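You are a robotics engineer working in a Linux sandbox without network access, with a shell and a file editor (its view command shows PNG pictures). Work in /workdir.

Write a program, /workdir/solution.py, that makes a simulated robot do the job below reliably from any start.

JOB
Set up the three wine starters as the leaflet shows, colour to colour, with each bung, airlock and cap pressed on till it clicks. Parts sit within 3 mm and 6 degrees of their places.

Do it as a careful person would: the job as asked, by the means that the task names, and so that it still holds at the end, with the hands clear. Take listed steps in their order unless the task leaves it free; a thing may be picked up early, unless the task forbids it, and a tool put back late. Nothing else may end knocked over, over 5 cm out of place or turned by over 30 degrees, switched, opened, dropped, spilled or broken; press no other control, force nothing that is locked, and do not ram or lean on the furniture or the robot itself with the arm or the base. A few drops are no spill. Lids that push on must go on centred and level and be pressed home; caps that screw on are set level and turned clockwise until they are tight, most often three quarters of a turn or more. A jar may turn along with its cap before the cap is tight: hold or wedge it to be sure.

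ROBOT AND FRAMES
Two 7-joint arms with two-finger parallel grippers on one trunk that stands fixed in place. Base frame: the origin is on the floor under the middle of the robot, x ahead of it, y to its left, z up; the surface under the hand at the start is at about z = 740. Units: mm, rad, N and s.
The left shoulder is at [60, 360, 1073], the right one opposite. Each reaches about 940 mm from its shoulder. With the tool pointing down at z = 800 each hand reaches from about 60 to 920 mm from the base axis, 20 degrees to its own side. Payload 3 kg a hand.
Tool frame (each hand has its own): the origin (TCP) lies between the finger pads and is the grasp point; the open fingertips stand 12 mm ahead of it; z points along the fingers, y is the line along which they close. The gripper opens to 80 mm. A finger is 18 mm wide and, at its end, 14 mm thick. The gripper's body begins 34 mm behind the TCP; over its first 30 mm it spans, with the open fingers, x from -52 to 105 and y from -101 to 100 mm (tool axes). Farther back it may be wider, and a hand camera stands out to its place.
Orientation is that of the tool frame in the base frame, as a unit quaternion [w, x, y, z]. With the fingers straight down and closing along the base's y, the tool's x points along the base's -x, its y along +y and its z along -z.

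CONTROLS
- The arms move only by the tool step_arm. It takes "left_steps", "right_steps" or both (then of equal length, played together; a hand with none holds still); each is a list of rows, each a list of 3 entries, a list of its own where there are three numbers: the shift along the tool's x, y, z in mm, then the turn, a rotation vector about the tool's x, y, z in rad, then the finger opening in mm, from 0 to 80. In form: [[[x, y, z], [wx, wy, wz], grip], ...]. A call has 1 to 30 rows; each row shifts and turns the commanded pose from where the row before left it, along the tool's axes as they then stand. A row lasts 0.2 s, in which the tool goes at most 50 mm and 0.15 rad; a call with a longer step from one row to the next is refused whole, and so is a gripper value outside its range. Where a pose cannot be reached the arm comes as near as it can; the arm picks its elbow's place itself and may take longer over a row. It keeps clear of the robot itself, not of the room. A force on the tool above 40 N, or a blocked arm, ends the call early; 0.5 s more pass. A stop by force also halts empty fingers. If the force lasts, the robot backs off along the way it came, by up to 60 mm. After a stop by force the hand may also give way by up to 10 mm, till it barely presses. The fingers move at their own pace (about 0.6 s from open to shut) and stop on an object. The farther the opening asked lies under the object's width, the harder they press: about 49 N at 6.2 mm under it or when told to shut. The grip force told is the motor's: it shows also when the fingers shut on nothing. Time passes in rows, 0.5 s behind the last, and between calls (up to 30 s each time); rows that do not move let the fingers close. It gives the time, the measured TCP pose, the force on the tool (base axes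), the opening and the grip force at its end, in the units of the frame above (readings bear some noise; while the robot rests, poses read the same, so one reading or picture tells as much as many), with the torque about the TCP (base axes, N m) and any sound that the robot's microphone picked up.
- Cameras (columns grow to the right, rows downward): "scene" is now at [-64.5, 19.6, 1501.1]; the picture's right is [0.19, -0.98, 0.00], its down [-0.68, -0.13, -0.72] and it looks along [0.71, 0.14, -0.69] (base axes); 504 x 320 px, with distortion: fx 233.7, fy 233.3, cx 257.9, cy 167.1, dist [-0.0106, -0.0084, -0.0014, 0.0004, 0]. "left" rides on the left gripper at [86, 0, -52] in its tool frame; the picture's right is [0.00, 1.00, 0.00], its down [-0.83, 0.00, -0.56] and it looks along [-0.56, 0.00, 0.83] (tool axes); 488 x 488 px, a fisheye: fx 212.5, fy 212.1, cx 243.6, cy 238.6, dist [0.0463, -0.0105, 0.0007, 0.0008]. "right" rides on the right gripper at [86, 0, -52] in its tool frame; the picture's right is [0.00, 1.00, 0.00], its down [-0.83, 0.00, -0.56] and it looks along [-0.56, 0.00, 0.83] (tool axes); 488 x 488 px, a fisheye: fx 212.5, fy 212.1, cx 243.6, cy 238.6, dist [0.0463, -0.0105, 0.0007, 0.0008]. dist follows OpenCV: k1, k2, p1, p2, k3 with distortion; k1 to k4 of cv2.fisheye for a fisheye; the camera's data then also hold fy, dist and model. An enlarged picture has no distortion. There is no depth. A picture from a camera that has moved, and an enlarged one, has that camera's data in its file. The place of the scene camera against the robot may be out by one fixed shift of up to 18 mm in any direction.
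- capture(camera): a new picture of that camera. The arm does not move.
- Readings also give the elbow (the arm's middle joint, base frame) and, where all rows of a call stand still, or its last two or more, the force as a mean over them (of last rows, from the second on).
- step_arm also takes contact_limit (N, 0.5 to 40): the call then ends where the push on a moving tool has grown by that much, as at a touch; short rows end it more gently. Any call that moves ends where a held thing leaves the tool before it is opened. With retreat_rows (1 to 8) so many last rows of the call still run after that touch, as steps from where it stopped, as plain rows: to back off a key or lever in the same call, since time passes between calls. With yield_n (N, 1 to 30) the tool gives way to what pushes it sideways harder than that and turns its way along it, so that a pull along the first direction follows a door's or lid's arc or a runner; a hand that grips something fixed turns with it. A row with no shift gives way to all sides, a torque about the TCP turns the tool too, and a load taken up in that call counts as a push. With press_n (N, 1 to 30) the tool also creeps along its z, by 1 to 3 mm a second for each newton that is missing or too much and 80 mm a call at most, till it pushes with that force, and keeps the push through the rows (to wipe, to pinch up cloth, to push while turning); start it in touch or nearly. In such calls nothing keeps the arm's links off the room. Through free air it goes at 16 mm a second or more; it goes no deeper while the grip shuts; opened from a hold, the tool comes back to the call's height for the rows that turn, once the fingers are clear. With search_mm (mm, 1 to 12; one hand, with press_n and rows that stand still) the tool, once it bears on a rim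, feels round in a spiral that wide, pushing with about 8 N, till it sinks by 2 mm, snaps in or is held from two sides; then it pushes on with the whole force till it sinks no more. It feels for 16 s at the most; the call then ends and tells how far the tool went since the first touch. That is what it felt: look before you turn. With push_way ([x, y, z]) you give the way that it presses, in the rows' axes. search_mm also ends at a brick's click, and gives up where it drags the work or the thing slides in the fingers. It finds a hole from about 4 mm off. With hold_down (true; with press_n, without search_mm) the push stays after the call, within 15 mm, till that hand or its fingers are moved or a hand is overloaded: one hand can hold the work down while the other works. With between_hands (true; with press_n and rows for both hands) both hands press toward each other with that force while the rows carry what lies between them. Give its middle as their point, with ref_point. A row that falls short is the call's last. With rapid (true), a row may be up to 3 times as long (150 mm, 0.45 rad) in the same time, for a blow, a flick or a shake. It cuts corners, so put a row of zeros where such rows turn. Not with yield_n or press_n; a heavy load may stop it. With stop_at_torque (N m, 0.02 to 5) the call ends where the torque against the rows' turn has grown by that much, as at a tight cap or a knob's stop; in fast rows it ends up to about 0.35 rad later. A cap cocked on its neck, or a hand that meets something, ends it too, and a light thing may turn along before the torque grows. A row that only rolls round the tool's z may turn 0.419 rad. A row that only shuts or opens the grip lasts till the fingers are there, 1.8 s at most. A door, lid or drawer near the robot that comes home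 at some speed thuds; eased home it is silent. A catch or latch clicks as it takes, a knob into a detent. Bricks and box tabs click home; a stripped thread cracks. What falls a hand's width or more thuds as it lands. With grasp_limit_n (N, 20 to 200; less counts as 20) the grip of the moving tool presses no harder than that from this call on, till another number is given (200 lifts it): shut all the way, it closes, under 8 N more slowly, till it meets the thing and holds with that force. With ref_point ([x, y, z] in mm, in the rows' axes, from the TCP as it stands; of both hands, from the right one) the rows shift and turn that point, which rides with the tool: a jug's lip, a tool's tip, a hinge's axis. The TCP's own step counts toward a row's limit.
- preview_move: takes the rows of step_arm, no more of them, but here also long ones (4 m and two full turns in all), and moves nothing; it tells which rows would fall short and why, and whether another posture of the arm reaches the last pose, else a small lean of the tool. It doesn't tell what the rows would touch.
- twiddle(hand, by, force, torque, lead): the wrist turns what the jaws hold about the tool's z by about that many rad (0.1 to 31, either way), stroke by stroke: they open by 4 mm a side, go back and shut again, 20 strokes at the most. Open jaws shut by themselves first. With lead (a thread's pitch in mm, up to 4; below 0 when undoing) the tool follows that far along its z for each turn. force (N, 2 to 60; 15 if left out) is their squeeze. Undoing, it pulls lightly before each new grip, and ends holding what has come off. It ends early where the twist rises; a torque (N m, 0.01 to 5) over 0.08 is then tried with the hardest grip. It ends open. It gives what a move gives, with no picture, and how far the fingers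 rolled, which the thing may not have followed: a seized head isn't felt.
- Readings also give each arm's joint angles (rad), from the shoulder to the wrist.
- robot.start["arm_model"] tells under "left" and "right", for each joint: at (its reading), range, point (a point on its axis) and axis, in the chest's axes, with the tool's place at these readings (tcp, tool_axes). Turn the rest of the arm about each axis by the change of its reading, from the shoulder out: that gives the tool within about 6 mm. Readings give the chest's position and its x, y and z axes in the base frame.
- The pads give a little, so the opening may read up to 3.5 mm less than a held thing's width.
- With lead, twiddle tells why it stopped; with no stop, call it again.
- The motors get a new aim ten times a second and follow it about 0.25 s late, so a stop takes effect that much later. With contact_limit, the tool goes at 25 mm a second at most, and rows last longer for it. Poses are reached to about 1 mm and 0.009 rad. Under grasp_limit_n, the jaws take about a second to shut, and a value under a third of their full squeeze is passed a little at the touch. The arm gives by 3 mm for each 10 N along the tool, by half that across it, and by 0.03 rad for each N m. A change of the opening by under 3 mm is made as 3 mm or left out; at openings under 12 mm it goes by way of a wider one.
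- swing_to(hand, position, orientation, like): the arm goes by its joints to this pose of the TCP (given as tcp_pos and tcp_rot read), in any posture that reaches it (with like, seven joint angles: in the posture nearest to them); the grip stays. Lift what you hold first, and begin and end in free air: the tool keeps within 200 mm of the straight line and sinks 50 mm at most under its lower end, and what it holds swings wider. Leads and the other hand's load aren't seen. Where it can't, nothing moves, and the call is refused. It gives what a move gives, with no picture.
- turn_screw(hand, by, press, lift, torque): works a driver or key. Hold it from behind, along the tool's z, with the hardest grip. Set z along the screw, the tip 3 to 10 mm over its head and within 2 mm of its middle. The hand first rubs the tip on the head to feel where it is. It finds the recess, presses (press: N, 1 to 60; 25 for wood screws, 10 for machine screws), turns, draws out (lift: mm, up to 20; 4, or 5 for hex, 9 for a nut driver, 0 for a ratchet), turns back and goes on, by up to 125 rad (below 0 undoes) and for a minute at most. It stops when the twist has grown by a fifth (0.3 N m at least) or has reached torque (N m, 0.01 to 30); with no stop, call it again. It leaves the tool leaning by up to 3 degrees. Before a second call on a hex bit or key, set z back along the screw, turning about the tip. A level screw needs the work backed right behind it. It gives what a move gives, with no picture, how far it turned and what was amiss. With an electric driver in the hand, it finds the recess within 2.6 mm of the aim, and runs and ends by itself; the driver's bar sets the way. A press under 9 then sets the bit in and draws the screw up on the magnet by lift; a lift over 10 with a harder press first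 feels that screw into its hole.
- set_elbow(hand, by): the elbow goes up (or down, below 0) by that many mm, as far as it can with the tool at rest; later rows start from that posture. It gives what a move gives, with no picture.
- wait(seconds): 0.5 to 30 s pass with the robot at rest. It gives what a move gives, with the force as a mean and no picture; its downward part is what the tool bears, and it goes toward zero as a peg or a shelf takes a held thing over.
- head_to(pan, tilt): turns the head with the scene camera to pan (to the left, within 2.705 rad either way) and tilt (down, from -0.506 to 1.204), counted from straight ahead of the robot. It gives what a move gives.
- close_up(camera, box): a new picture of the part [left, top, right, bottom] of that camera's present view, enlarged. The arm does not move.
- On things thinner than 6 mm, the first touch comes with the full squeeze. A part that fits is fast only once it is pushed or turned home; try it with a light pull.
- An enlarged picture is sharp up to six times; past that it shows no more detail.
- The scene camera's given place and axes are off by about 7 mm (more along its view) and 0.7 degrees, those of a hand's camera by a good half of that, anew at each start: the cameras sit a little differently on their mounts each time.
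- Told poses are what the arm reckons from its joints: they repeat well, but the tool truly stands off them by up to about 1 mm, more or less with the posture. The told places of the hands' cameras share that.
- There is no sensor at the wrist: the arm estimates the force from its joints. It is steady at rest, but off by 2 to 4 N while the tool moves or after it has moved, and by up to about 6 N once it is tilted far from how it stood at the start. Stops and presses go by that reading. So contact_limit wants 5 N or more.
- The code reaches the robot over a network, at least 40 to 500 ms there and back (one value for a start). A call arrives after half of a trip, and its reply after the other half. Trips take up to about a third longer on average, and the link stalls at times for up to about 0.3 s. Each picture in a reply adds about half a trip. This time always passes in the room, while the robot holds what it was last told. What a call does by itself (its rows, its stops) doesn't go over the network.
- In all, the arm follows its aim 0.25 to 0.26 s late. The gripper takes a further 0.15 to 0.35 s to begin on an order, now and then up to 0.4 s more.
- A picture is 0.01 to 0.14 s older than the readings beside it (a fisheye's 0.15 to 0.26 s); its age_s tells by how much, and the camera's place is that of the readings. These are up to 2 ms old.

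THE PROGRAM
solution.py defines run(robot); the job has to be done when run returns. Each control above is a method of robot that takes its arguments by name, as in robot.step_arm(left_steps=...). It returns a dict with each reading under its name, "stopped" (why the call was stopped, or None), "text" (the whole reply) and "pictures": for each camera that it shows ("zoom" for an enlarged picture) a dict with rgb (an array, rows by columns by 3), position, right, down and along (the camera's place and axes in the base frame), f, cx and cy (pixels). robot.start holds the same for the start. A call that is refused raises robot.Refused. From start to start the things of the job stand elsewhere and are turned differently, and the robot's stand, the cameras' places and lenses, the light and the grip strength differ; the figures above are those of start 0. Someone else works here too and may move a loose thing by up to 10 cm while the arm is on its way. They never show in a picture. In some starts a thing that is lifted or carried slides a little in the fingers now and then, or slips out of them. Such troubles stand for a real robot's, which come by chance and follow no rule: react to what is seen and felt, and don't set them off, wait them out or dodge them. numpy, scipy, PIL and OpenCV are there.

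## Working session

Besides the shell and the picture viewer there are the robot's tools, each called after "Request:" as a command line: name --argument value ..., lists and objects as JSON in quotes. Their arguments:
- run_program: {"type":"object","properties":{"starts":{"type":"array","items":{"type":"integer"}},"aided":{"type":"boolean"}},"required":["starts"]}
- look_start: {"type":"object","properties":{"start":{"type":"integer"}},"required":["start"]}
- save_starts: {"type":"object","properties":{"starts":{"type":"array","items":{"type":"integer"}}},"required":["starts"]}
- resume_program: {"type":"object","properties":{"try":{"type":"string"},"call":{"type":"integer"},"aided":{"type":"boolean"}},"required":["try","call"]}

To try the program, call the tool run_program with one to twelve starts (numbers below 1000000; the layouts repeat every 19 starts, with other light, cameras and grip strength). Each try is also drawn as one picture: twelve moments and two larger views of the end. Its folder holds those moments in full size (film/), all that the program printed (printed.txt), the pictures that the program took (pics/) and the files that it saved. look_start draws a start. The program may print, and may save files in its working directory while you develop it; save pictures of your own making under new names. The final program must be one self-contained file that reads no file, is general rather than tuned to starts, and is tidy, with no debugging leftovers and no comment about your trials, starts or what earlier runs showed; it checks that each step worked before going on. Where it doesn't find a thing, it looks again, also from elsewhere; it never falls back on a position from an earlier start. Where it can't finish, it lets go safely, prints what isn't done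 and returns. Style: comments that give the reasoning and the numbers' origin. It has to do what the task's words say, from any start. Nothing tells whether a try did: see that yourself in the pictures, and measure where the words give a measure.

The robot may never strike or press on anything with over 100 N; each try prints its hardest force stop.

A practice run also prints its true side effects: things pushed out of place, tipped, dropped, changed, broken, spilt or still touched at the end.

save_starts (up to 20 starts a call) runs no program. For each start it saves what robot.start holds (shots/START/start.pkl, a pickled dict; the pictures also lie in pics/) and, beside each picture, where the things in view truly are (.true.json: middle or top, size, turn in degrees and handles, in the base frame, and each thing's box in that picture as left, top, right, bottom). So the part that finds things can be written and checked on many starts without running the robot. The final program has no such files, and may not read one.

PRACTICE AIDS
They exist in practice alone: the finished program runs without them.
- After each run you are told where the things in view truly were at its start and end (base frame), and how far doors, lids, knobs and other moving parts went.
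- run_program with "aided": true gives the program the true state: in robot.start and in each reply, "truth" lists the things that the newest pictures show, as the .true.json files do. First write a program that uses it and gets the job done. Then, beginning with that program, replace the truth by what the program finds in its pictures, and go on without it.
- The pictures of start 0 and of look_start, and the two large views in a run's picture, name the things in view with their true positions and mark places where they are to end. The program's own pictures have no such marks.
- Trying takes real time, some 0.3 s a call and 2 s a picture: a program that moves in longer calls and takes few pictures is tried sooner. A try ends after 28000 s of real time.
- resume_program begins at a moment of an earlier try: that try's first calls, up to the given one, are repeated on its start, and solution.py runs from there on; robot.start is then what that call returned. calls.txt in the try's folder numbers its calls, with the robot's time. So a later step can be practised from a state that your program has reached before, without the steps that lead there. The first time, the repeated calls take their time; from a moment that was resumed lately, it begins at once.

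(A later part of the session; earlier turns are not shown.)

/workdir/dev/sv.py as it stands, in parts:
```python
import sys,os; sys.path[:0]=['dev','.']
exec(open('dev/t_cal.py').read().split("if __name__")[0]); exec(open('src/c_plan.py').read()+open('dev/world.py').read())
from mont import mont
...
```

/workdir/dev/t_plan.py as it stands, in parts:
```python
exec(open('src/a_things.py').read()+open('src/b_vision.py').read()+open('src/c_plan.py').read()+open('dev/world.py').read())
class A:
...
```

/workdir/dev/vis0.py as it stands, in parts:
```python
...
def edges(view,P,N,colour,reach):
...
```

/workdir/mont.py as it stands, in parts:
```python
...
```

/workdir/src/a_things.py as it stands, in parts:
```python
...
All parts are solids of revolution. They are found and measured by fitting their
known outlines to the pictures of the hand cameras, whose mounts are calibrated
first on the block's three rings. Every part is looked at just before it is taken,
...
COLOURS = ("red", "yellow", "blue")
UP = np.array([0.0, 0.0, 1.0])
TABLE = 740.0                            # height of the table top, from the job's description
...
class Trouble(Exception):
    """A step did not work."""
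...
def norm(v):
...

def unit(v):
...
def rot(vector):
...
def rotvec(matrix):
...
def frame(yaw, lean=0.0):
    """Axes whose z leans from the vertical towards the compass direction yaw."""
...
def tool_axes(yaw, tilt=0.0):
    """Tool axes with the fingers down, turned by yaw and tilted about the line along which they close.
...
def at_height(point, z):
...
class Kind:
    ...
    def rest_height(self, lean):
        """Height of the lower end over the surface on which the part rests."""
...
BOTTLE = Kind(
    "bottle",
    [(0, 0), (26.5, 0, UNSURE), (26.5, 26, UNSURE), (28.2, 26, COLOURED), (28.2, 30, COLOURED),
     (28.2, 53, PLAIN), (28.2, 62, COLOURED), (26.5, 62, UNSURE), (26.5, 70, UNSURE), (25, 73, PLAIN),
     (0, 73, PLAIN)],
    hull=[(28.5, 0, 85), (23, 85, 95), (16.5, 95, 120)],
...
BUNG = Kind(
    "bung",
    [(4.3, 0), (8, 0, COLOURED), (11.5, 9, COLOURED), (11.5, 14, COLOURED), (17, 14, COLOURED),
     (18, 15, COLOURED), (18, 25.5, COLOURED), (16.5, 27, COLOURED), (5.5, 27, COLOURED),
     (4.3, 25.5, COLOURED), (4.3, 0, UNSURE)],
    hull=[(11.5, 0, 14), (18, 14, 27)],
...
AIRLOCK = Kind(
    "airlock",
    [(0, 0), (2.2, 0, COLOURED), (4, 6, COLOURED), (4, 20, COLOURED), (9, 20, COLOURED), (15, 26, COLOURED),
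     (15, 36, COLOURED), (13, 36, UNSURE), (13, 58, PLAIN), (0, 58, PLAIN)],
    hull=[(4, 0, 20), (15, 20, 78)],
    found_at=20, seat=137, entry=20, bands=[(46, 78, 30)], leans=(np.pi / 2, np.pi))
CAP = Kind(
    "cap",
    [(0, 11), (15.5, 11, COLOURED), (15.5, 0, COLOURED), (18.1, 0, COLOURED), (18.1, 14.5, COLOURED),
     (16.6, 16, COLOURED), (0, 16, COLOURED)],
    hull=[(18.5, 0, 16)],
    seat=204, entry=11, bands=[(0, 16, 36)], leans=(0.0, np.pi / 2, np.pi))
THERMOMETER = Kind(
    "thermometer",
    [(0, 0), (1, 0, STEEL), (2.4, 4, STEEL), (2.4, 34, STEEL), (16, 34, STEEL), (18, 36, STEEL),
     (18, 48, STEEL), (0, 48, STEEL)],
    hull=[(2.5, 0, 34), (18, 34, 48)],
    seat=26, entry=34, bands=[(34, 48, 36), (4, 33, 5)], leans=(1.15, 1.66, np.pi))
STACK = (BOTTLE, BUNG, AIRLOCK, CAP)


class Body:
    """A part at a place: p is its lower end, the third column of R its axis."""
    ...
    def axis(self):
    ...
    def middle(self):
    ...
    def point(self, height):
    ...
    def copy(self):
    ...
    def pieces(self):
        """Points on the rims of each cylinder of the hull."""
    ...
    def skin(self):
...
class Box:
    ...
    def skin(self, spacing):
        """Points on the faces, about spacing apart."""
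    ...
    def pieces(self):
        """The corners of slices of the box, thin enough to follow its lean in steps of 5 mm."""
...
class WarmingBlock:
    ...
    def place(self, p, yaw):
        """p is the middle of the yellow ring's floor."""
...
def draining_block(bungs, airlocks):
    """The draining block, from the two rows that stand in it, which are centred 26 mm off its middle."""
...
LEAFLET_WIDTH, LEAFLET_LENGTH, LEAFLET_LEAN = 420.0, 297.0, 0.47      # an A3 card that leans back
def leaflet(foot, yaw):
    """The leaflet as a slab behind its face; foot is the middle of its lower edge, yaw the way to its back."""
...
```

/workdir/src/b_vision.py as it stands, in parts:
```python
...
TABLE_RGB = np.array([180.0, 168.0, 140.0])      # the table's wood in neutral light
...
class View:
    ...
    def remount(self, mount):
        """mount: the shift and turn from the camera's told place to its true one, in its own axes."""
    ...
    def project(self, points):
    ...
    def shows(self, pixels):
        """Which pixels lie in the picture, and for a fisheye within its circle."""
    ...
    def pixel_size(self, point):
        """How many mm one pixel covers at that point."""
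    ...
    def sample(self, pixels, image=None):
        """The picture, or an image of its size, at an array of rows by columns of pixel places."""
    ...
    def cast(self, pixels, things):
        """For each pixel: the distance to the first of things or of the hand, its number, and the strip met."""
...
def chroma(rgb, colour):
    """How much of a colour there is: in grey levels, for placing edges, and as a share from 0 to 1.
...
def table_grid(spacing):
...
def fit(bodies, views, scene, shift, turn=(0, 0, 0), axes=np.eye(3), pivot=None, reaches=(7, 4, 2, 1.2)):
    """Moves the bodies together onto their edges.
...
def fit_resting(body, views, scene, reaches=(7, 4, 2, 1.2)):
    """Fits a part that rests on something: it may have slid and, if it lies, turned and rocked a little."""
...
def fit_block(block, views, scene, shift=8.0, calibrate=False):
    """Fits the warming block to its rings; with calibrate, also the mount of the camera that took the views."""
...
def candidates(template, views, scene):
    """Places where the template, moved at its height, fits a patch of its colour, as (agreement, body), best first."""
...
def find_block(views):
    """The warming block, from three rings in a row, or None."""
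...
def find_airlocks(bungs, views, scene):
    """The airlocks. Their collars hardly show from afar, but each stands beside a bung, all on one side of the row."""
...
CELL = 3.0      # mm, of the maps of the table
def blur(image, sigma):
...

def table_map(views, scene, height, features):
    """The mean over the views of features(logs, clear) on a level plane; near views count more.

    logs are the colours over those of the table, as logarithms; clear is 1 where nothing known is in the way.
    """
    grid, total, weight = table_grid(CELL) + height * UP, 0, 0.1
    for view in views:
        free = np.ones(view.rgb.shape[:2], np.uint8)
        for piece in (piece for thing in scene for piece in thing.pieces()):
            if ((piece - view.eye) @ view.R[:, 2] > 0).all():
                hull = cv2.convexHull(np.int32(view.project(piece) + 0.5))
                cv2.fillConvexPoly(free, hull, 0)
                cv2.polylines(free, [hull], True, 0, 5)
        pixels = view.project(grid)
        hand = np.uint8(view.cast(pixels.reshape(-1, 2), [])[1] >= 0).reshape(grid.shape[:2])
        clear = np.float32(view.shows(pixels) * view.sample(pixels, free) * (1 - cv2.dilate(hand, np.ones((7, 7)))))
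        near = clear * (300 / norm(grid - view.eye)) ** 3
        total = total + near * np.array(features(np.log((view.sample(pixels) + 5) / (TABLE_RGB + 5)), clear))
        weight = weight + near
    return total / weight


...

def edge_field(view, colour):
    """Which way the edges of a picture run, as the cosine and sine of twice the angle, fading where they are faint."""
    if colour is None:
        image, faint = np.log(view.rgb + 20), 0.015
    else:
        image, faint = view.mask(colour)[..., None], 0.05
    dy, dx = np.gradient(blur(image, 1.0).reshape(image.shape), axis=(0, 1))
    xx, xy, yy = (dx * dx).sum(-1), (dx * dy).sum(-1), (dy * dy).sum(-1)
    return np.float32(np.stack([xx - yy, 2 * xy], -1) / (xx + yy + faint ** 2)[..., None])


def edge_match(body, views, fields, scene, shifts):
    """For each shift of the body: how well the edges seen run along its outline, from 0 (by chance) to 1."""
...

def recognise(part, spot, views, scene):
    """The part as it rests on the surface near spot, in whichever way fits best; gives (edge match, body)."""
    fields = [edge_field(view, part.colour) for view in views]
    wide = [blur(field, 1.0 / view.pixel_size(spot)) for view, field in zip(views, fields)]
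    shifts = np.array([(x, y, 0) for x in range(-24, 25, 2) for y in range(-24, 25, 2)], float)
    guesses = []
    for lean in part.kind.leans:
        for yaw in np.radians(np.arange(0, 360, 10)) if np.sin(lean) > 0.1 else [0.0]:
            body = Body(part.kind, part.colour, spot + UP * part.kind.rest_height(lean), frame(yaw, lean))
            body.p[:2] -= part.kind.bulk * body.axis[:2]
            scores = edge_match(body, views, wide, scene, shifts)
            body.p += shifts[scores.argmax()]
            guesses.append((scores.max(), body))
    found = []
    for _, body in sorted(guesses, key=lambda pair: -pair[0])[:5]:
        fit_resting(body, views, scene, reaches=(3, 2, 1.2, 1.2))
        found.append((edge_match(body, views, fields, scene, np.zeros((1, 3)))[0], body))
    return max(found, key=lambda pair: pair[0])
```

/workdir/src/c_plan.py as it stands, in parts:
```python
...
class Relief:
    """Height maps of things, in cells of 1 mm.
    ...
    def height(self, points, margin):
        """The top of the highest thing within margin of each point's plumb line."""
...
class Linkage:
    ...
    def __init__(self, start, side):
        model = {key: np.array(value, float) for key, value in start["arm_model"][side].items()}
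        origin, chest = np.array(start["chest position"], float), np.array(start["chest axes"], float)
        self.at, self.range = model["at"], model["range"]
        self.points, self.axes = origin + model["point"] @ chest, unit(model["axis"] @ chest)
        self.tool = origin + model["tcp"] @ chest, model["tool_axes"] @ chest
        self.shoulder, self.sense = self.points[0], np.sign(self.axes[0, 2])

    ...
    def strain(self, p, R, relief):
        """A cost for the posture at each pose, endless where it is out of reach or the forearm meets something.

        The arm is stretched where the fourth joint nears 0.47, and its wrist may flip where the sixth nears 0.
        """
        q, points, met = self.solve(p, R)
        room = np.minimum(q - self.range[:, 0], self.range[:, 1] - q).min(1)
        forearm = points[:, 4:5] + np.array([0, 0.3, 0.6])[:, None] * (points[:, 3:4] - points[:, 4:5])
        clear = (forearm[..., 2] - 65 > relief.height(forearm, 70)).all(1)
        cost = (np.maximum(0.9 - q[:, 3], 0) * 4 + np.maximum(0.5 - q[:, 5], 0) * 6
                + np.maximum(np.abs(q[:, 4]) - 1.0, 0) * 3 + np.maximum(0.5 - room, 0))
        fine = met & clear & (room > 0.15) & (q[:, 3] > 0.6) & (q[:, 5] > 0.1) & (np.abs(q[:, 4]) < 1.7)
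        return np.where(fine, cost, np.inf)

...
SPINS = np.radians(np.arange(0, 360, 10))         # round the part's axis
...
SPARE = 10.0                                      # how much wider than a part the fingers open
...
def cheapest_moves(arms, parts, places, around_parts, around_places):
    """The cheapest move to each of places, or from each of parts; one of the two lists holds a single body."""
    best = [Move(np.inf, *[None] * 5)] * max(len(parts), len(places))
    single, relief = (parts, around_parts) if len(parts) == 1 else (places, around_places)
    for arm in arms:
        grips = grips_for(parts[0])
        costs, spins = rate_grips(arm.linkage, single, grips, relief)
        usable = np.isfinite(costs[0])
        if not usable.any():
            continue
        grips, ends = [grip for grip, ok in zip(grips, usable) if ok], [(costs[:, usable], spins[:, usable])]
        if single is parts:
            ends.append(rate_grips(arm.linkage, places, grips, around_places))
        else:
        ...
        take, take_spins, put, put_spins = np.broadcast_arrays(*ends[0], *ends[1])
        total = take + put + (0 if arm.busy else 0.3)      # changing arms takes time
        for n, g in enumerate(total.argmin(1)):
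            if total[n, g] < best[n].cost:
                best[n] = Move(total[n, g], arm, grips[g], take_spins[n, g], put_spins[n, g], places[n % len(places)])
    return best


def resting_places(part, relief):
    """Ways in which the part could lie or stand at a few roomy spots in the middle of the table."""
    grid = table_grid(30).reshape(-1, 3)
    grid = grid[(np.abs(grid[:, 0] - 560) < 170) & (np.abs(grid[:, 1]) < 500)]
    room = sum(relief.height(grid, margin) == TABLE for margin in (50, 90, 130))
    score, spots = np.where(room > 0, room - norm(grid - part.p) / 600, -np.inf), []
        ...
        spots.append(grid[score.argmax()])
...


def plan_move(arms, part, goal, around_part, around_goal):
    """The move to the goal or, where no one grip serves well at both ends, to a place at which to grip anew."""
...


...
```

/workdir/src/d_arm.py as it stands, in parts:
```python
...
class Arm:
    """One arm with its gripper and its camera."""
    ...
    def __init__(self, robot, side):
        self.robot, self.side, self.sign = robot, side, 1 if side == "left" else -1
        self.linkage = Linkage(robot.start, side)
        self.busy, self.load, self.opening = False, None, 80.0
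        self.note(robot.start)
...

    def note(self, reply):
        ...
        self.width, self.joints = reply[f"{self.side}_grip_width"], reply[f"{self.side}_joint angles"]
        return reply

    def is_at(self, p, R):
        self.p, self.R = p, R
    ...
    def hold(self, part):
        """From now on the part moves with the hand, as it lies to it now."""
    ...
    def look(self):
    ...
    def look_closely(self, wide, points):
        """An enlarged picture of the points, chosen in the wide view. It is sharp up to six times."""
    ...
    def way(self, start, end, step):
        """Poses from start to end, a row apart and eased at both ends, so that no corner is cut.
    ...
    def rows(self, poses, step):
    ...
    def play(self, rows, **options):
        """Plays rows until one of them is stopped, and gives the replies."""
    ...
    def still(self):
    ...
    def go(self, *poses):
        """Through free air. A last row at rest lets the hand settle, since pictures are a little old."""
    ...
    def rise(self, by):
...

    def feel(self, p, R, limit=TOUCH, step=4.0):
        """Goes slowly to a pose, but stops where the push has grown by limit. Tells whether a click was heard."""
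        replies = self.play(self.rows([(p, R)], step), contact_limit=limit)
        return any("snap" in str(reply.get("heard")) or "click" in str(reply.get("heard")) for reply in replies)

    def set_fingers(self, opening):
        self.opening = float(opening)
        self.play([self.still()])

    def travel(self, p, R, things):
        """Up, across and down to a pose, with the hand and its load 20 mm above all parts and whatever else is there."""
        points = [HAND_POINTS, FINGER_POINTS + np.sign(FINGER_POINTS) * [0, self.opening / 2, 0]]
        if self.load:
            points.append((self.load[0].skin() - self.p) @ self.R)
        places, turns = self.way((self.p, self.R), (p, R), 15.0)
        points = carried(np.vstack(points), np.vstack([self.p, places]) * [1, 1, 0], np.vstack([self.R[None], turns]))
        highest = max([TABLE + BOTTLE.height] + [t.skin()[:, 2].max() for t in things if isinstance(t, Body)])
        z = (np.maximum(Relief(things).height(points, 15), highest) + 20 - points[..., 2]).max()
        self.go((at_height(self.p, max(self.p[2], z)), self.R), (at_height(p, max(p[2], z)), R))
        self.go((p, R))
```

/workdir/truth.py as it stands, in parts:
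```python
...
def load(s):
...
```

View /tmp/a.png

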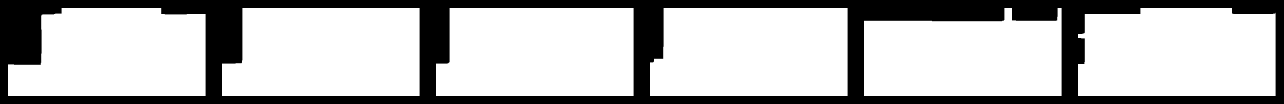

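View /tmp/b.png

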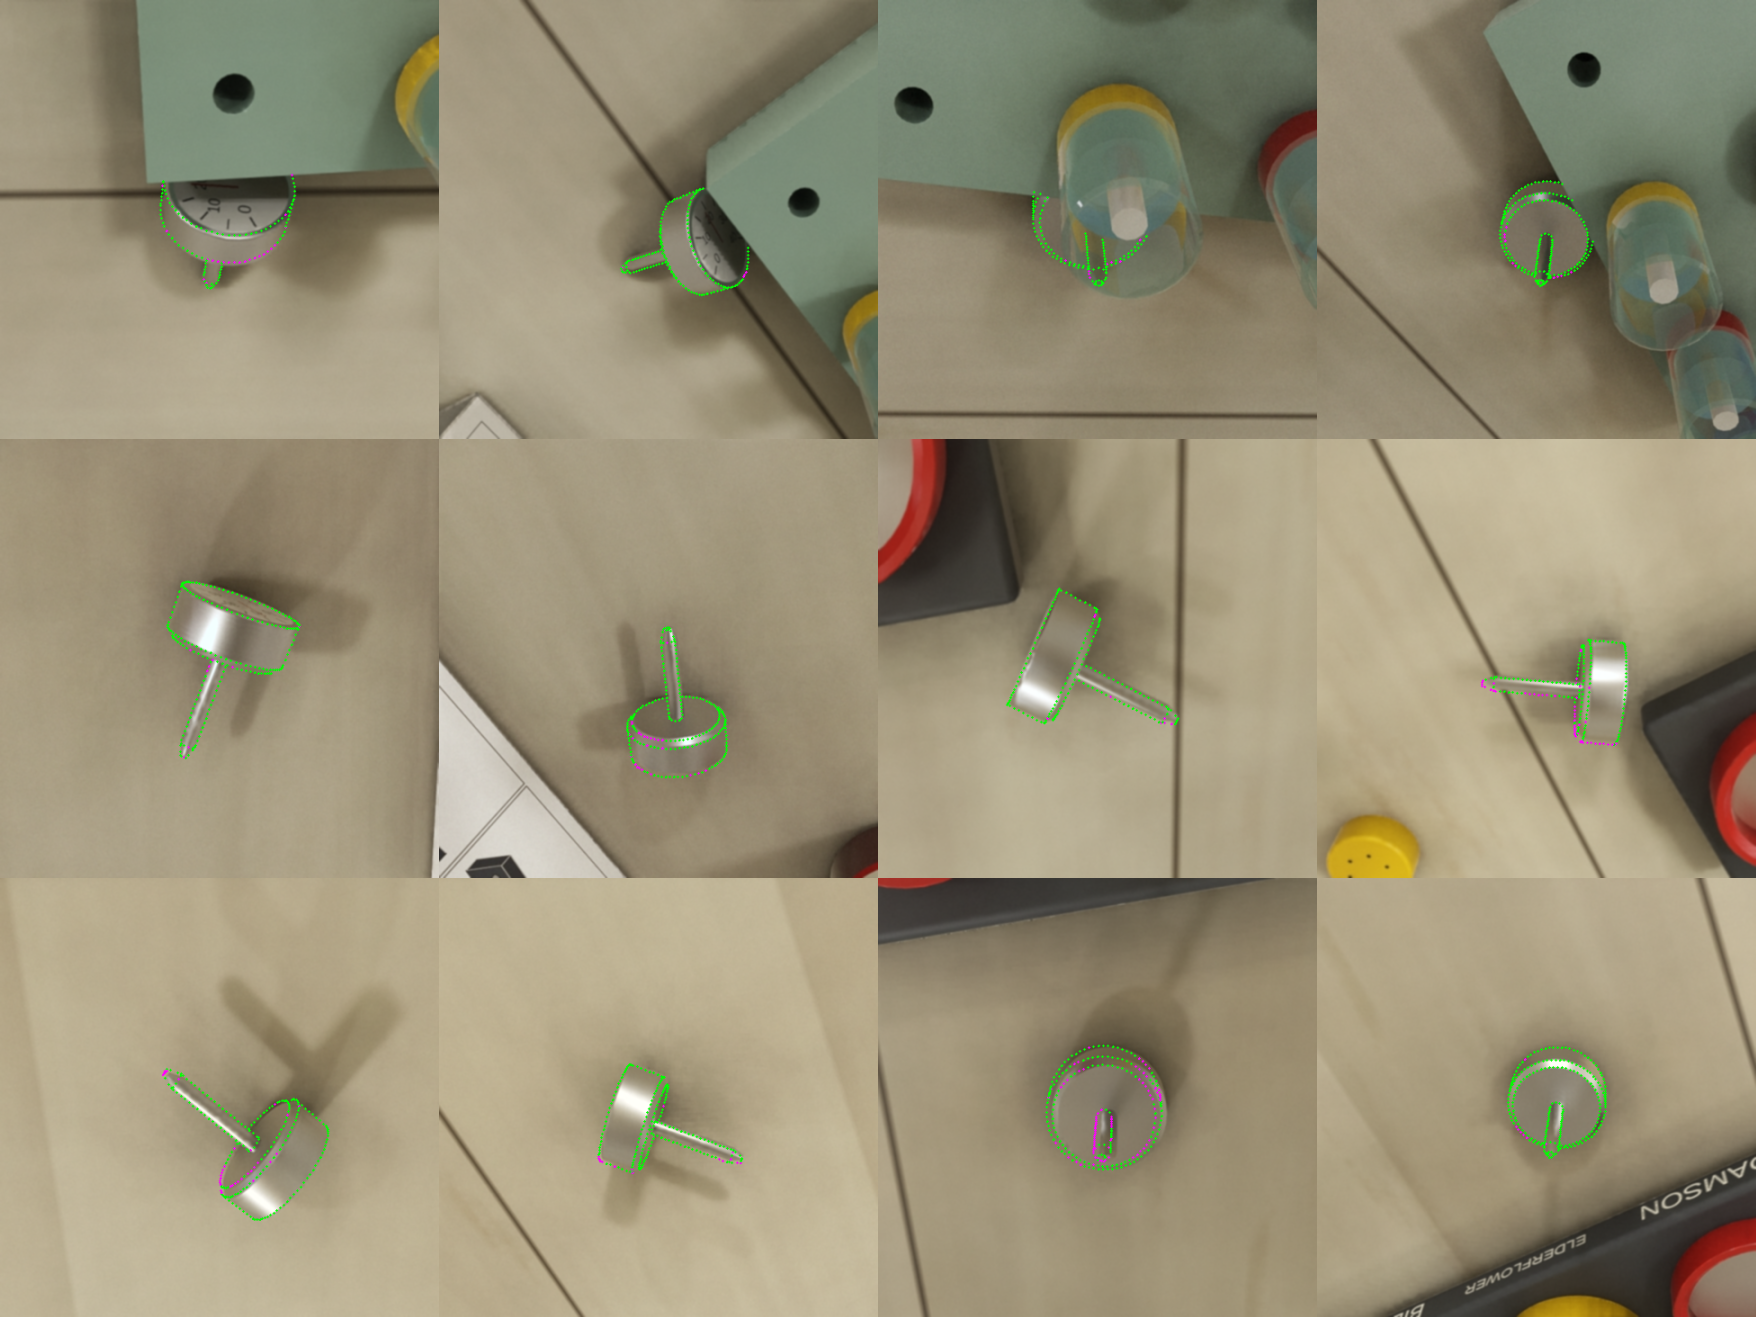

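```bash
cd /workdir; python3 - <<'E'
s=open('src/b_vision.py').read()
a=s.index('def table_map('); b=s.index('def edge_field(')
s=s[:a]+'''def table_map(views, scene, height, feature):
    """The mean over the views of feature(rgb, clear) on a level plane; near views count more.

    clear is 1 where nothing known is in the way.
    """
    grid, total, weight = table_grid(CELL) + height * UP, 0, 0.1
    for view in views:
        free = np.ones(view.rgb.shape[:2], np.uint8)
        for piece in (piece for thing in scene for piece in thing.pieces()):
            if ((piece - view.eye) @ view.R[:, 2] > 0).all():
                hull = cv2.convexHull(np.int32(view.project(piece) + 0.5))
                cv2.fillConvexPoly(free, hull, 0)
                cv2.polylines(free, [hull], True, 0, 5)
        pixels = view.project(grid)
        hand = np.uint8(view.cast(pixels.reshape(-1, 2), [])[1] >= 0).reshape(grid.shape[:2])
        clear = np.float32(view.shows(pixels) * view.sample(pixels, free) * (1 - cv2.dilate(hand, np.ones((7, 7)))))
        near = clear * (300 / norm(grid - view.eye)) ** 3
        total, weight = total + near * feature(view.sample(pixels), clear), weight + near
    return np.float32(total / weight)


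def tints(rgb):
    return np.log((rgb + 5) / (TABLE_RGB + 5))


def greyness(rgb):
    """0 for the table's wood, about 0.15 for white paper and less for steel, which mirrors the wood."""
    return tints(rgb) @ [-0.5, -0.5, 1]


def steeliness(rgb, clear):
    """High for a small patch that is greyer than the wood round it and has edges in all directions,
    which the table's joints and the shadows of larger things have not."""
    def mean(image, sigma):
        return blur(image * clear, sigma) / (blur(clear, sigma) + 1e-3)

    dx, dy = np.gradient(mean(tints(rgb).mean(-1), 0.8))
    xx, xy, yy = mean(dx * dx, 3), mean(dx * dy, 3), mean(dy * dy, 3)
    corner = np.sqrt(np.maximum((xx + yy) / 2 - np.hypot((xx - yy) / 2, xy), 0))
    grey = greyness(rgb)
    return np.minimum(corner, 0.05) + 0.6 * np.clip(mean(grey, 3) - mean(grey, 12), -0.05, 0.05)


def find_leaflet(views, scene, beyond):
    """The leaflet, from its lower edge: a line as long as it is wide, with wood in front and paper behind."""
    grey = table_map(views, scene, 0, lambda rgb, _: np.clip(greyness(rgb), -0.05, 0.2))
    grid, best = table_grid(CELL), (0.0, None)
    back, aside = np.meshgrid(np.arange(-55, 56) * CELL, np.arange(-105, 106) * CELL, indexing="ij")
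    for yaw in np.radians(np.arange(-30, 31, 1.0)):
        u, v = back * np.cos(yaw) + aside * np.sin(yaw), np.abs(aside * np.cos(yaw) - back * np.sin(yaw))
        # The edge has to end where the leaflet does, unlike the table's own far edge.
        kernel = np.sign(u) * (np.abs(u) < 12) * np.where(v < LEAFLET_WIDTH / 2, 1, -1 * (v < LEAFLET_WIDTH / 2 + 90))
        step = cv2.filter2D(grey, -1, np.float32(kernel), borderType=cv2.BORDER_REPLICATE) * (grid[..., 0] > beyond)
        step = step / (12 * LEAFLET_WIDTH / CELL ** 2)
        if step.max() > best[0]:
            best = step.max(), leaflet(grid.reshape(-1, 3)[step.argmax()], yaw)
    return best[1] if best[0] > 0.03 else None


def find_table(views, scene):
    """Which cells of the map lie at least 45 mm inside the table's edges."""
    odd = table_map(views, scene, 0, lambda rgb, _: np.ptp(tints(rgb), axis=-1) > 0.11)
    wood = cv2.morphologyEx(np.uint8(blur(odd, 2) < 0.45), cv2.MORPH_CLOSE, np.ones((25, 25)))
    _, labels, stats, _ = cv2.connectedComponentsWithStats(cv2.erode(wood, np.ones((31, 31)), borderValue=0))
    return labels == 1 + stats[1:, cv2.CC_STAT_AREA].argmax()


def likeliest_spot(part, views, scene, table, tried):
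    """The spot on the table, away from those tried, that looks most like the part and is not explained otherwise."""
    if part.colour is None:
        score = blur(table_map(views, scene, 16, steeliness), 2)
    else:      # the blocks hide nothing that lies on them
        scene = [thing for thing in scene if thing.colour == part.colour or thing.middle[2] > TABLE + 50]
        score = blur(table_map(views, scene, 50 if part.kind is BOTTLE else 20,
                               lambda rgb, _: chroma(rgb, part.colour)[1]), 6)
    grid = table_grid(CELL)
    for spot in tried:
        score[norm(grid[..., :2] - spot[:2]) < 22] = 0
    return grid.reshape(-1, 3)[(score * table).argmax()]


'''+s[b:]
a=s.index('def recognise(')
s=s[:a]+'''def is_there(body, views, scene):
    """Whether the body's outline shows where it should; steel's is the fainter one."""
    match = edge_match(body, views, [edge_field(view, body.colour) for view in views], scene, np.zeros((1, 3)))[0]
    return match > (0.4 if body.colour else 0.25)


def recognise(part, spot, views, scene):
    """The part near a spot, in whichever way fits best: as it waits, or lying on the surface there."""
    kind = part.kind
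    fields = [edge_field(view, part.colour) for view in views]
    wide = [blur(field, 1.0 / view.pixel_size(spot)) for view, field in zip(views, fields)]
    shifts = np.array([(x, y, 0) for x in range(-30, 31, 2) for y in range(-30, 31, 2)], float)
    poses = [(lean, spot[2] + kind.rest_height(lean)) for lean in kind.leans]
    if kind.found_at:
        poses.append((0.0, TABLE + kind.found_at))
    guesses = []
    for lean, z in poses:
        for yaw in np.radians(np.arange(0, 360, 10)) if np.sin(lean) > 0.1 else [0.0]:
            body = Body(kind, part.colour, at_height(spot, z), frame(yaw, lean))
            body.p[:2] -= kind.bulk * body.axis[:2]
            scores = edge_match(body, views, wide, scene, shifts)
            body.p += shifts[scores.argmax()]
            guesses.append((scores.max(), body))
    best = [body for _, body in sorted(guesses, key=lambda pair: -pair[0])[:5]]
    for body in best:
        fit_resting(body, views, scene, reaches=(3, 2, 1.2, 1.2))
    return max(best, key=lambda body: edge_match(body, views, fields, scene, np.zeros((1, 3)))[0])


'''
open('src/b_vision.py','w').write(s)

s=open('src/c_plan.py').read()
s=s.replace('''def resting_places(part, relief):
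    """Ways in which the part could lie or stand at a few roomy spots in the middle of the table."""
    grid = table_grid(30).reshape(-1, 3)
    grid = grid[(np.abs(grid[:, 0] - 560) < 170) & (np.abs(grid[:, 1]) < 500)]
''','''def resting_places(part, relief, table):
    """Ways in which the part could lie or stand at a few roomy spots, well within the table and the arms' reach."""
    grid = table_grid(CELL)[::10, ::10][cv2.erode(np.uint8(table), np.ones((41, 41)))[::10, ::10] > 0]
    grid = grid[(np.abs(grid[:, 0] - 560) < 170) & (np.abs(grid[:, 1]) < 500)]
''')
a=s.index('def plan_move(')
s=s[:a]+'''def plan_move(arms, part, goal, around_part, around_goal, table):
    """The move to the goal or, where no one grip serves well at both ends, to a place at which to grip anew."""
    direct, = cheapest_moves(arms, [part], [goal], around_part, around_goal)
    places = resting_places(part, around_part, table) if direct.cost > 5 else []
    if not places:
        return direct
    detours = cheapest_moves(arms, [part], places, around_part, around_part)
    for detour, onward in zip(detours, cheapest_moves(arms, places, [goal], around_part, around_goal)):
        detour.cost += min(onward.cost, 20) + 1.5      # where no move leads on, a further detour may
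    return min(direct, *detours, key=lambda move: move.cost)


def plan_views(arms, spot, relief):
    """An arm and two poses from which its camera sees a spot from near, from two sides, past whatever stands there."""
    plans = []
    for arm in arms:
        inward = unit(at_height(arm.linkage.shoulder - spot, 0))
        places = np.array([spot + back * inward + height * UP for back in (0, 60, 130) for height in (150, 210, 290)])
        p, R = places.repeat(len(SPINS), 0), np.tile(tool_axes(SPINS), (len(places), 1, 1))
        sight = p + R @ arm.camera[0] - spot
        line = spot + 10 * UP + np.linspace(0.05, 1, 40)[:, None, None] * sight
        cost = (arm.linkage.cost(p, R, np.full(len(p), 80.0), relief) + norm(sight) / 80 + (0 if arm.busy else 1)
                + 4 * (line[..., 2] < relief.height(line, 8)).any(0)
                + 20 * ((unit(-sight) * (R @ arm.camera[1][:, 2])).sum(1) < 0.85))
        apart = norm(unit(sight)[:, None] - unit(sight))
        pairs = cost[:, None] + cost + 12 * np.maximum(0.5 - apart, 0)
        best = np.unravel_index(pairs.argmin(), pairs.shape)
        plans.append((pairs[best], arm, [(p[k], R[k]) for k in best]))
    cost, arm, poses = min(plans, key=lambda plan: plan[0])
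    return arm, poses if np.isfinite(cost) else []


'''
s=s.replace('''        clear = (forearm[..., 2] - 65 > relief.height(forearm, 70)).all(1)
''','''        clear = (forearm[..., 2] - 65 > relief.height(forearm, 70)).all(1)
        clear &= np.minimum(self.side * p[:, 1], self.side * points[:, 4, 1]) > -320      # of the other arm, parked
''').replace('''self.shoulder, self.sense = self.points[0], np.sign(self.axes[0, 2])''','''self.shoulder, self.side, self.sense = self.points[0], np.sign(self.points[0, 1]), np.sign(self.axes[0, 2])''')
s=s.replace('''        total = take + put + (0 if arm.busy else 0.3)      # changing arms takes time
''','''        total = take + put + (0 if arm.busy else 0.3)      # changing arms takes time
        total = total + [0.5 * (grip.back > 0) for grip in grips]
''')
open('src/c_plan.py','w').write(s)
s=open('src/d_arm.py').read()
s=s.replace('''self.robot, self.side, self.sign = robot, side, 1 if side == "left" else -1''','''self.robot, self.side = robot, side''')
open('src/d_arm.py','w').write(s)
E
cat > src/e_job.py <<'E'
# ----------------------------------------------------------------------------- the job

class Job:
    HOVER = 45.0                      # over a part, to look at it before taking it
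    PRESSES = (24.0, 30.0, 35.0)      # N, tried in turn; the arm itself gives up at 40
    TRIES = 8                         # moves for one part, detours and mishaps included

    def __init__(self, robot):
        self.robot = robot
        self.arms = [Arm(robot, side) for side in ("left", "right")]
        self.parts = {}               # by kind and colour, each where it was last seen
        self.home, self.lost = [], []
        self.block = self.drainer = self.leaflet = self.table = None

    def things(self, *but):
        things = [*self.block.things(), self.drainer, self.leaflet, *self.parts.values()] if self.block else []
        return [thing for thing in things if thing is not None and thing not in but]

    def stack(self, part):
        """What carries the part when it is home, from the block upward."""
        if part.kind is THERMOMETER:
            return [self.block.pocket]
        return [self.block.rings[part.colour]] + [self.parts[k, part.colour] for k in STACK[:STACK.index(part.kind)]]

    def goal(self, part):
        return Body(part.kind, part.colour, at_height(self.stack(part)[-1].p, TABLE + part.kind.seat))

    # ------------------------------------------------------------------------- the two arms

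    def park(self, arm):
        """High and out at its own side, where the other arm does not come."""
        arm.travel(np.array([400, arm.linkage.side * 560, 1080]), tool_axes(0), self.things())
        arm.busy = False

    def use(self, arm):
        for other in self.arms:
            if other.busy and other is not arm:
                self.park(other)
        arm.busy = True

    # ------------------------------------------------------------------------- finding things

    def tour(self, places):
        """Views by each arm from (x, y to its own side, yaw), from higher than anything on the table."""
        views = {arm: [] for arm in self.arms}
        for arm in self.arms:
            self.use(arm)
            for x, y, yaw in places:
                side = arm.linkage.side
                arm.travel(np.array([x, side * y, 1080]), tool_axes(side * yaw), self.things())
                views[arm].append(arm.look())
        return views

    def calibrate(self, arm, block):
        """Finds how the camera sits on the hand, from views of the rings at three yaws and two heights.

        The hand stays over the bottles, which are 120 high, and short of where the leaflet can be.
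        """
        side, shoulder = arm.linkage.side, at_height(arm.linkage.shoulder, 0)
        reach = np.array([np.clip(block.p[0], 400, 620), block.p[1], 0]) - shoulder
        over = shoulder + reach * min(1, 680 / norm(reach))
        self.use(arm)
        views = []
        for p, yaw in (((680, side * 250, 1080), -2.0), (over + 1010 * UP, -2.6), (over + 940 * UP, -1.0),
                       (over + 1010 * UP, 0.6)):
            arm.go((np.array(p, float), tool_axes(side * yaw)))
            views.append(arm.look())
        share, _, arm.mount = fit_block(block, views, [], calibrate=True)
        if share < 0.5:
            raise Trouble("the rings of the warming block do not show clearly")
        return views

    def survey(self):
        """Calibrates both cameras and finds everything; where something is missing, it looks again from elsewhere."""
        views = {arm: [arm.view(self.robot.start["pictures"][arm.side])] for arm in self.arms}
        for arm in self.arms:
            arm.go((at_height(arm.p, 1080), arm.R))
            self.park(arm)
            views[arm].append(arm.look())
        for places in ([(500, 150, 0.0)], [(650, 0, -1.5), (400, 300, -1.5)], None):
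            block = find_block(sum(views.values(), []))
            if block or not places:
                break
            views = self.tour(places)
        if not block:
            raise Trouble("the warming block was not found")
        for arm in self.arms:
            for view in views[arm] + [views[arm].extend(self.calibrate(arm, block))][:0]:
                view.remount(arm.mount)
        views = sum(views.values(), [])
        for places in ([(600, 400, 0.0), (650, 50, 0.0)], [(400, 100, -1.5), (700, 450, -2.5)], None):
            try:
                return self.take_stock(block, views)
            except Trouble:
                if not places:
                    raise
                views += sum(self.tour(places).values(), [])

    def take_stock(self, block, views):
        """The plainest parts come first, so that their colour is not taken for that of a fainter one."""
        parts, scene = [], block.things()
        for kind, least in ((BUNG, 0.55), (CAP, 0.6), (BOTTLE, 0.25)):
            for colour in COLOURS:
                found = candidates(Body(kind, colour, (0, 0, TABLE + kind.found_at)), views, scene + parts)
                if not found or found[0][0] < least:
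                    raise Trouble(f"the {colour} {kind.name} was not found")
                fit_resting(found[0][1], views, scene + parts)
                parts.append(found[0][1])
        airlocks = find_airlocks(parts[:3], views, scene + parts)
        if not airlocks:
            raise Trouble("the airlocks were not found")
        drainer = draining_block(parts[:3], airlocks)
        parts += airlocks
        card = find_leaflet(views, scene + parts + [drainer], beyond=block.p[0])
        if not card:
            raise Trouble("the leaflet was not found")
        self.block, self.drainer, self.leaflet = block, drainer, card
        self.parts = {(part.kind, part.colour): part for part in parts}
        self.table = find_table(views, self.things())
        # From afar the thermometer is only a hint. It is looked at closely when its turn comes.
        thermometer = Body(THERMOMETER, None, (0, 0, 0), frame(0.0, np.pi))
        thermometer.p = likeliest_spot(thermometer, views, self.things(), self.table, []) + THERMOMETER.height * UP
        self.parts[THERMOMETER, None] = thermometer
        self.lost.append(thermometer)

    def locate(self, part):
        """Finds a part anew: where it last was, then at the likeliest spots round there, then all over the table."""
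        scene, spot, tried, views = self.things(part), part.point(part.kind.bulk), [], []
        for attempt in range(8):
            spot = at_height(spot, Relief([self.block.plate, self.drainer]).height(spot, 1))
            arm, poses = plan_views(self.arms, spot, Relief(scene))
            close = []
            for pose in poses:
                self.use(arm)
                arm.travel(*pose, self.things())
                views.append(arm.look())
                close.append(arm.look_closely(views[-1], Body(part.kind, None, spot).middle + 1.2 * (
                    part.size + 15) * np.vstack([np.eye(3), -np.eye(3)])))
            if close:
                body = recognise(part, spot, close, scene)
                if is_there(body, close, scene):
                    part.p, part.R = body.p, body.R
                    self.lost.remove(part)
                    return
            tried.append(spot)
            if attempt == 3 or not views:
                views += sum(self.tour([(450, 400, 0.0), (700, 350, -2.0), (600, 0, -1.0)]).values(), [])
            spot = likeliest_spot(part, views, scene, self.table, tried)
        raise Trouble(f"the {part} was not found again")

    def find_block_again(self, view):
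        """Measures the block in a view, since the told poses stray by a millimetre from one posture to the next."""
        if fit_block(self.block, [view], self.things(), shift=5.0)[0] < 0.4:
            block = find_block([view])
            if block:
                self.block.place(block.p, block.yaw)
            if fit_block(self.block, [view], self.things(*self.home))[0] < 0.3:
                raise Trouble("the warming block does not show where it was")
        for part in self.home:
            part.p = at_height(self.stack(part)[0].p, part.p[2])

    # ------------------------------------------------------------------------- taking a part

    def take(self, part, move):
        arm, scene, planned = move.arm, self.things(part), part.copy()
        self.use(arm)
        arm.opening = move.grip.width + SPARE
        p, R = move.grip.pose(part, move.take_spin)
        arm.travel(p + self.HOVER * UP, R, self.things())
        close = [arm.look_closely(arm.look(), part.skin())]
        fit_resting(part, close, scene)
        if not is_there(part, close, scene):
            self.lost.append(part)
            raise Trouble(f"the {part} is not where it was")
        if norm(part.skin() - planned.skin()).max() > 8:
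            raise Trouble(f"the {part} has shifted")
        p, R = move.grip.pose(part, move.take_spin)
        arm.go((at_height(p, arm.p[2]), R))
        if not arm.lower(p, R):
            raise Trouble(f"the fingers met something on their way to the {part}")
        seen = part.copy()
        wide = [arm.look()]
        fit_resting(seen, wide, scene)
        if norm(seen.middle - part.middle) > 5 or not is_there(seen, wide, scene):
            self.lost.append(part)
            raise Trouble(f"the {part} is not between the fingers")
        arm.set_fingers(0)
        if not arm.grips(move.grip):
            self.lost.append(part)
            raise Trouble(f"the fingers closed to {arm.width} mm on the {part}")
        across = arm.R[:, 1]      # the pads centre it
        part.p = part.p - across * (across @ (part.point(move.grip.height) - arm.p))
        arm.hold(part)

    # ------------------------------------------------------------------------- setting it down

    def aim(self, part, move, at_home):
        """Looks at the part in the fingers, where it may have slid, and at its place; brings it straight over that."""
        arm, scene, under = move.arm, self.things(part), self.stack(part)[-2:]
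        for _ in range(3):
            if not arm.grips(move.grip):
                raise Trouble(f"the {part} has slipped out")
            wide = arm.look()
            close = [arm.look_closely(wide, np.vstack([part.skin(), under[-1].skin() if at_home else part.p]))]
            fit([part], close, scene, (3, 0.5, 3), (0.02, 0.05, 0), arm.R, arm.p, reaches=(10, 6, 3, 1.5, 1.2))
            if not is_there(part, close, scene):
                raise Trouble(f"the {part} does not show in the fingers")
            arm.hold(part)
            if at_home:
                self.find_block_again(wide)
                if part.kind is not BOTTLE:
                    fit(under, close, self.things(), (1.5, 1.5, 0), reaches=(3, 2, 1.2))
                move.place = self.goal(part)
            p, R = arm.pose_for(move.place)
            p = p + self.lift(part, at_home) * UP
            small = norm(p - arm.p) < 4 and norm(rotvec(arm.R.T @ R)) < 0.05
            arm.go((p, R))
            if small:
                return

    @staticmethod
    def lift(part, at_home):
        """How far over its place a part is held for aiming; the airlock would hide the bung's hole from nearer."""
        return (part.kind.entry + (30 if part.kind is AIRLOCK else 20)) if at_home else 35

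    def lower_into(self, arm, part, place):
        """Down till it touches. Tells whether that is at its place, give or take the errors of the heights."""
        p, R = arm.pose_for(place)
        for limit in (arm.TOUCH, arm.TOUCH, 10.0):
            arm.feel(p - 5 * UP, R, limit)
            if part.p[2] - place.p[2] < 4:
                return True
        return False

    def press(self, arm):
        """Pushes down, harder each time, till a click is heard. The arm gives 0.7 mm for each newton."""
        for force in self.PRESSES:
            if not arm.clicked:
                arm.feel(arm.p - (0.75 * force + 4) * UP, arm.R, force, step=2.0)
        return arm.clicked

    def put(self, part, move, at_home):
        arm = move.arm
        p, R = move.grip.pose(move.place, move.put_spin)
        arm.travel(p + self.lift(part, at_home) * UP, R, self.things(part))
        for _ in range(3):
            self.aim(part, move, at_home)
            arm.clicked = False
            if self.lower_into(arm, part, move.place):
                if not at_home or part.kind not in CLICKING or self.press(arm):
                    break
            arm.rise(move.place.p[2] + self.lift(part, at_home) - part.p[2])
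        else:
            raise Trouble(f"the {part} did not go into its place")
        arm.let_go(move.grip.width + SPARE)
        part.p, part.R = move.place.p.copy(), move.place.R
        arm.rise(self.HOVER)
        if at_home:
            close = [arm.look_closely(arm.look(), part.skin())]
            seen = part.copy()
            fit_resting(seen, close, self.things(part), reaches=(3, 2, 1.2))
            if norm(seen.p - part.p) > 4 or not is_there(seen, close, self.things(part)):
                self.lost.append(part)
                raise Trouble(f"the {part} did not stay in its place")
            self.home.append(part)

    def recover(self, part, move, origin):
        """Frees the hand after a mishap: a part still held goes back where it came from."""
        arm = move.arm
        if arm.load and arm.grips(move.grip):
            p, R = move.grip.pose(origin, move.take_spin)
            arm.travel(p + self.HOVER * UP, R, self.things(part))
            arm.go((at_height(arm.pose_for(origin)[0], arm.p[2]), arm.pose_for(origin)[1]))
            self.lower_into(arm, part, origin)
            arm.let_go(move.grip.width + SPARE)
            part.p, part.R = origin.p, origin.R
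        elif arm.load or arm.opening == 0:
            arm.let_go(move.grip.width + SPARE)
            part.p, part.R = at_height(part.p, TABLE), np.eye(3)
            if part not in self.lost:
                self.lost.append(part)

    # ------------------------------------------------------------------------- the steps

    def plan(self, part):
        around_goal = self.things(part, *self.stack(part)[1:])
        return plan_move(self.arms, part, self.goal(part), Relief(self.things(part)), Relief(around_goal), self.table)

    def install(self, part):
        for _ in range(self.TRIES):
            if part in self.lost:
                self.locate(part)
            move, origin = self.plan(part), None
            if not np.isfinite(move.cost):
                raise Trouble(f"no grip reaches the {part}")
            try:
                self.take(part, move)
                origin = part.copy()
                self.put(part, move, at_home=norm(move.place.p - self.goal(part).p) < 1)
            except Trouble as trouble:
                print(f"Trying again: {trouble}.")
                self.recover(part, move, origin)
            if part in self.home:
                return
        raise Trouble(f"the {part} could not be put in place")

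    def do(self):
        self.survey()
        for kind in STACK:
            for colour in COLOURS:
                self.install(self.parts[kind, colour])
        self.install(self.parts[THERMOMETER, None])

    def finish(self):
        for arm in self.arms:
            if arm.busy:
                self.park(arm)


def run(robot):
    job = Job(robot)
    try:
        job.do()
        print("The three starters and the thermometer are set up.")
    except (Trouble, robot.Refused) as trouble:
        print(f"Stopped: {trouble}.")
        print("Not done:", ", ".join(str(part) for part in job.parts.values() if part not in job.home) or "everything")
    job.finish()
E
python3 - <<'E'
s=open('/workdir/src/e_job.py').read()
s=s.replace('''            for view in views[arm] + [views[arm].extend(self.calibrate(arm, block))][:0]:
''','''            views[arm] += self.calibrate(arm, block)
            for view in views[arm]:
''')
open('/workdir/src/e_job.py','w').write(s)
s=open('/workdir/src/d_arm.py').read()
a=s.index('    def feel('); b=s.index('    def travel(')
s=s[:a]+'''    def feel(self, p, R, limit=TOUCH, step=4.0):
        """Goes slowly to a pose, but stops where the push has grown by limit, and then eases off by itself."""
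        self.play(self.rows([(p, R)], step), contact_limit=limit)

    def lower(self, p, R):
        """Feels its way down to a pose and tells whether it got there. One stop may be the reading's doing."""
        for _ in range(2):
            self.feel(p, R)
            if self.p[2] - p[2] < 1.5:
                return True
        return False

    def set_fingers(self, opening):
        self.opening = float(opening)
        self.play([self.still()])

    def grips(self, grip):
        """Whether the shut fingers stand as far apart as the grip is wide; the pads give up to 3.5 mm."""
        return max(grip.width - 5, 1.2) < self.width < grip.width + 3

    def let_go(self, opening):
        self.load = None
        self.set_fingers(opening)

    def pose_for(self, place):
        """The pose that brings the load to a place, with the least turn."""
        part = self.load[0]
        turn = rot(unit(np.cross(part.axis, place.axis)) * np.arccos(np.clip(part.axis @ place.axis, -1, 1)))
        return place.p + turn @ (self.p - part.p), turn @ self.R

'''+s[b:]
s=s.replace("self.busy, self.load, self.opening = False, None, 80.0","self.busy, self.load, self.opening, self.clicked = False, None, 80.0, False")
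s=s.replace('''        return reply

    def is_at''','''        self.clicked |= any(word in str(reply.get("heard")) for word in ("snap", "click"))
        return reply

    def is_at''')
open('/workdir/src/d_arm.py','w').write(s)
s=open('/workdir/src/a_things.py').read()
s=s.replace("STACK = (BOTTLE, BUNG, AIRLOCK, CAP)\n","STACK = (BOTTLE, BUNG, AIRLOCK, CAP)\nCLICKING = (BUNG, AIRLOCK, CAP)\n")
open('/workdir/src/a_things.py','w').write(s)
E
python3 mont.py /tmp/a.png 4 0.8 runs/010_start16/pics/002_left.png runs/010_start20/pics/002_left.png runs/010_start16/pics/000_scene.png runs/010_start20/pics/005_right.png
```

```text
(no output)
```

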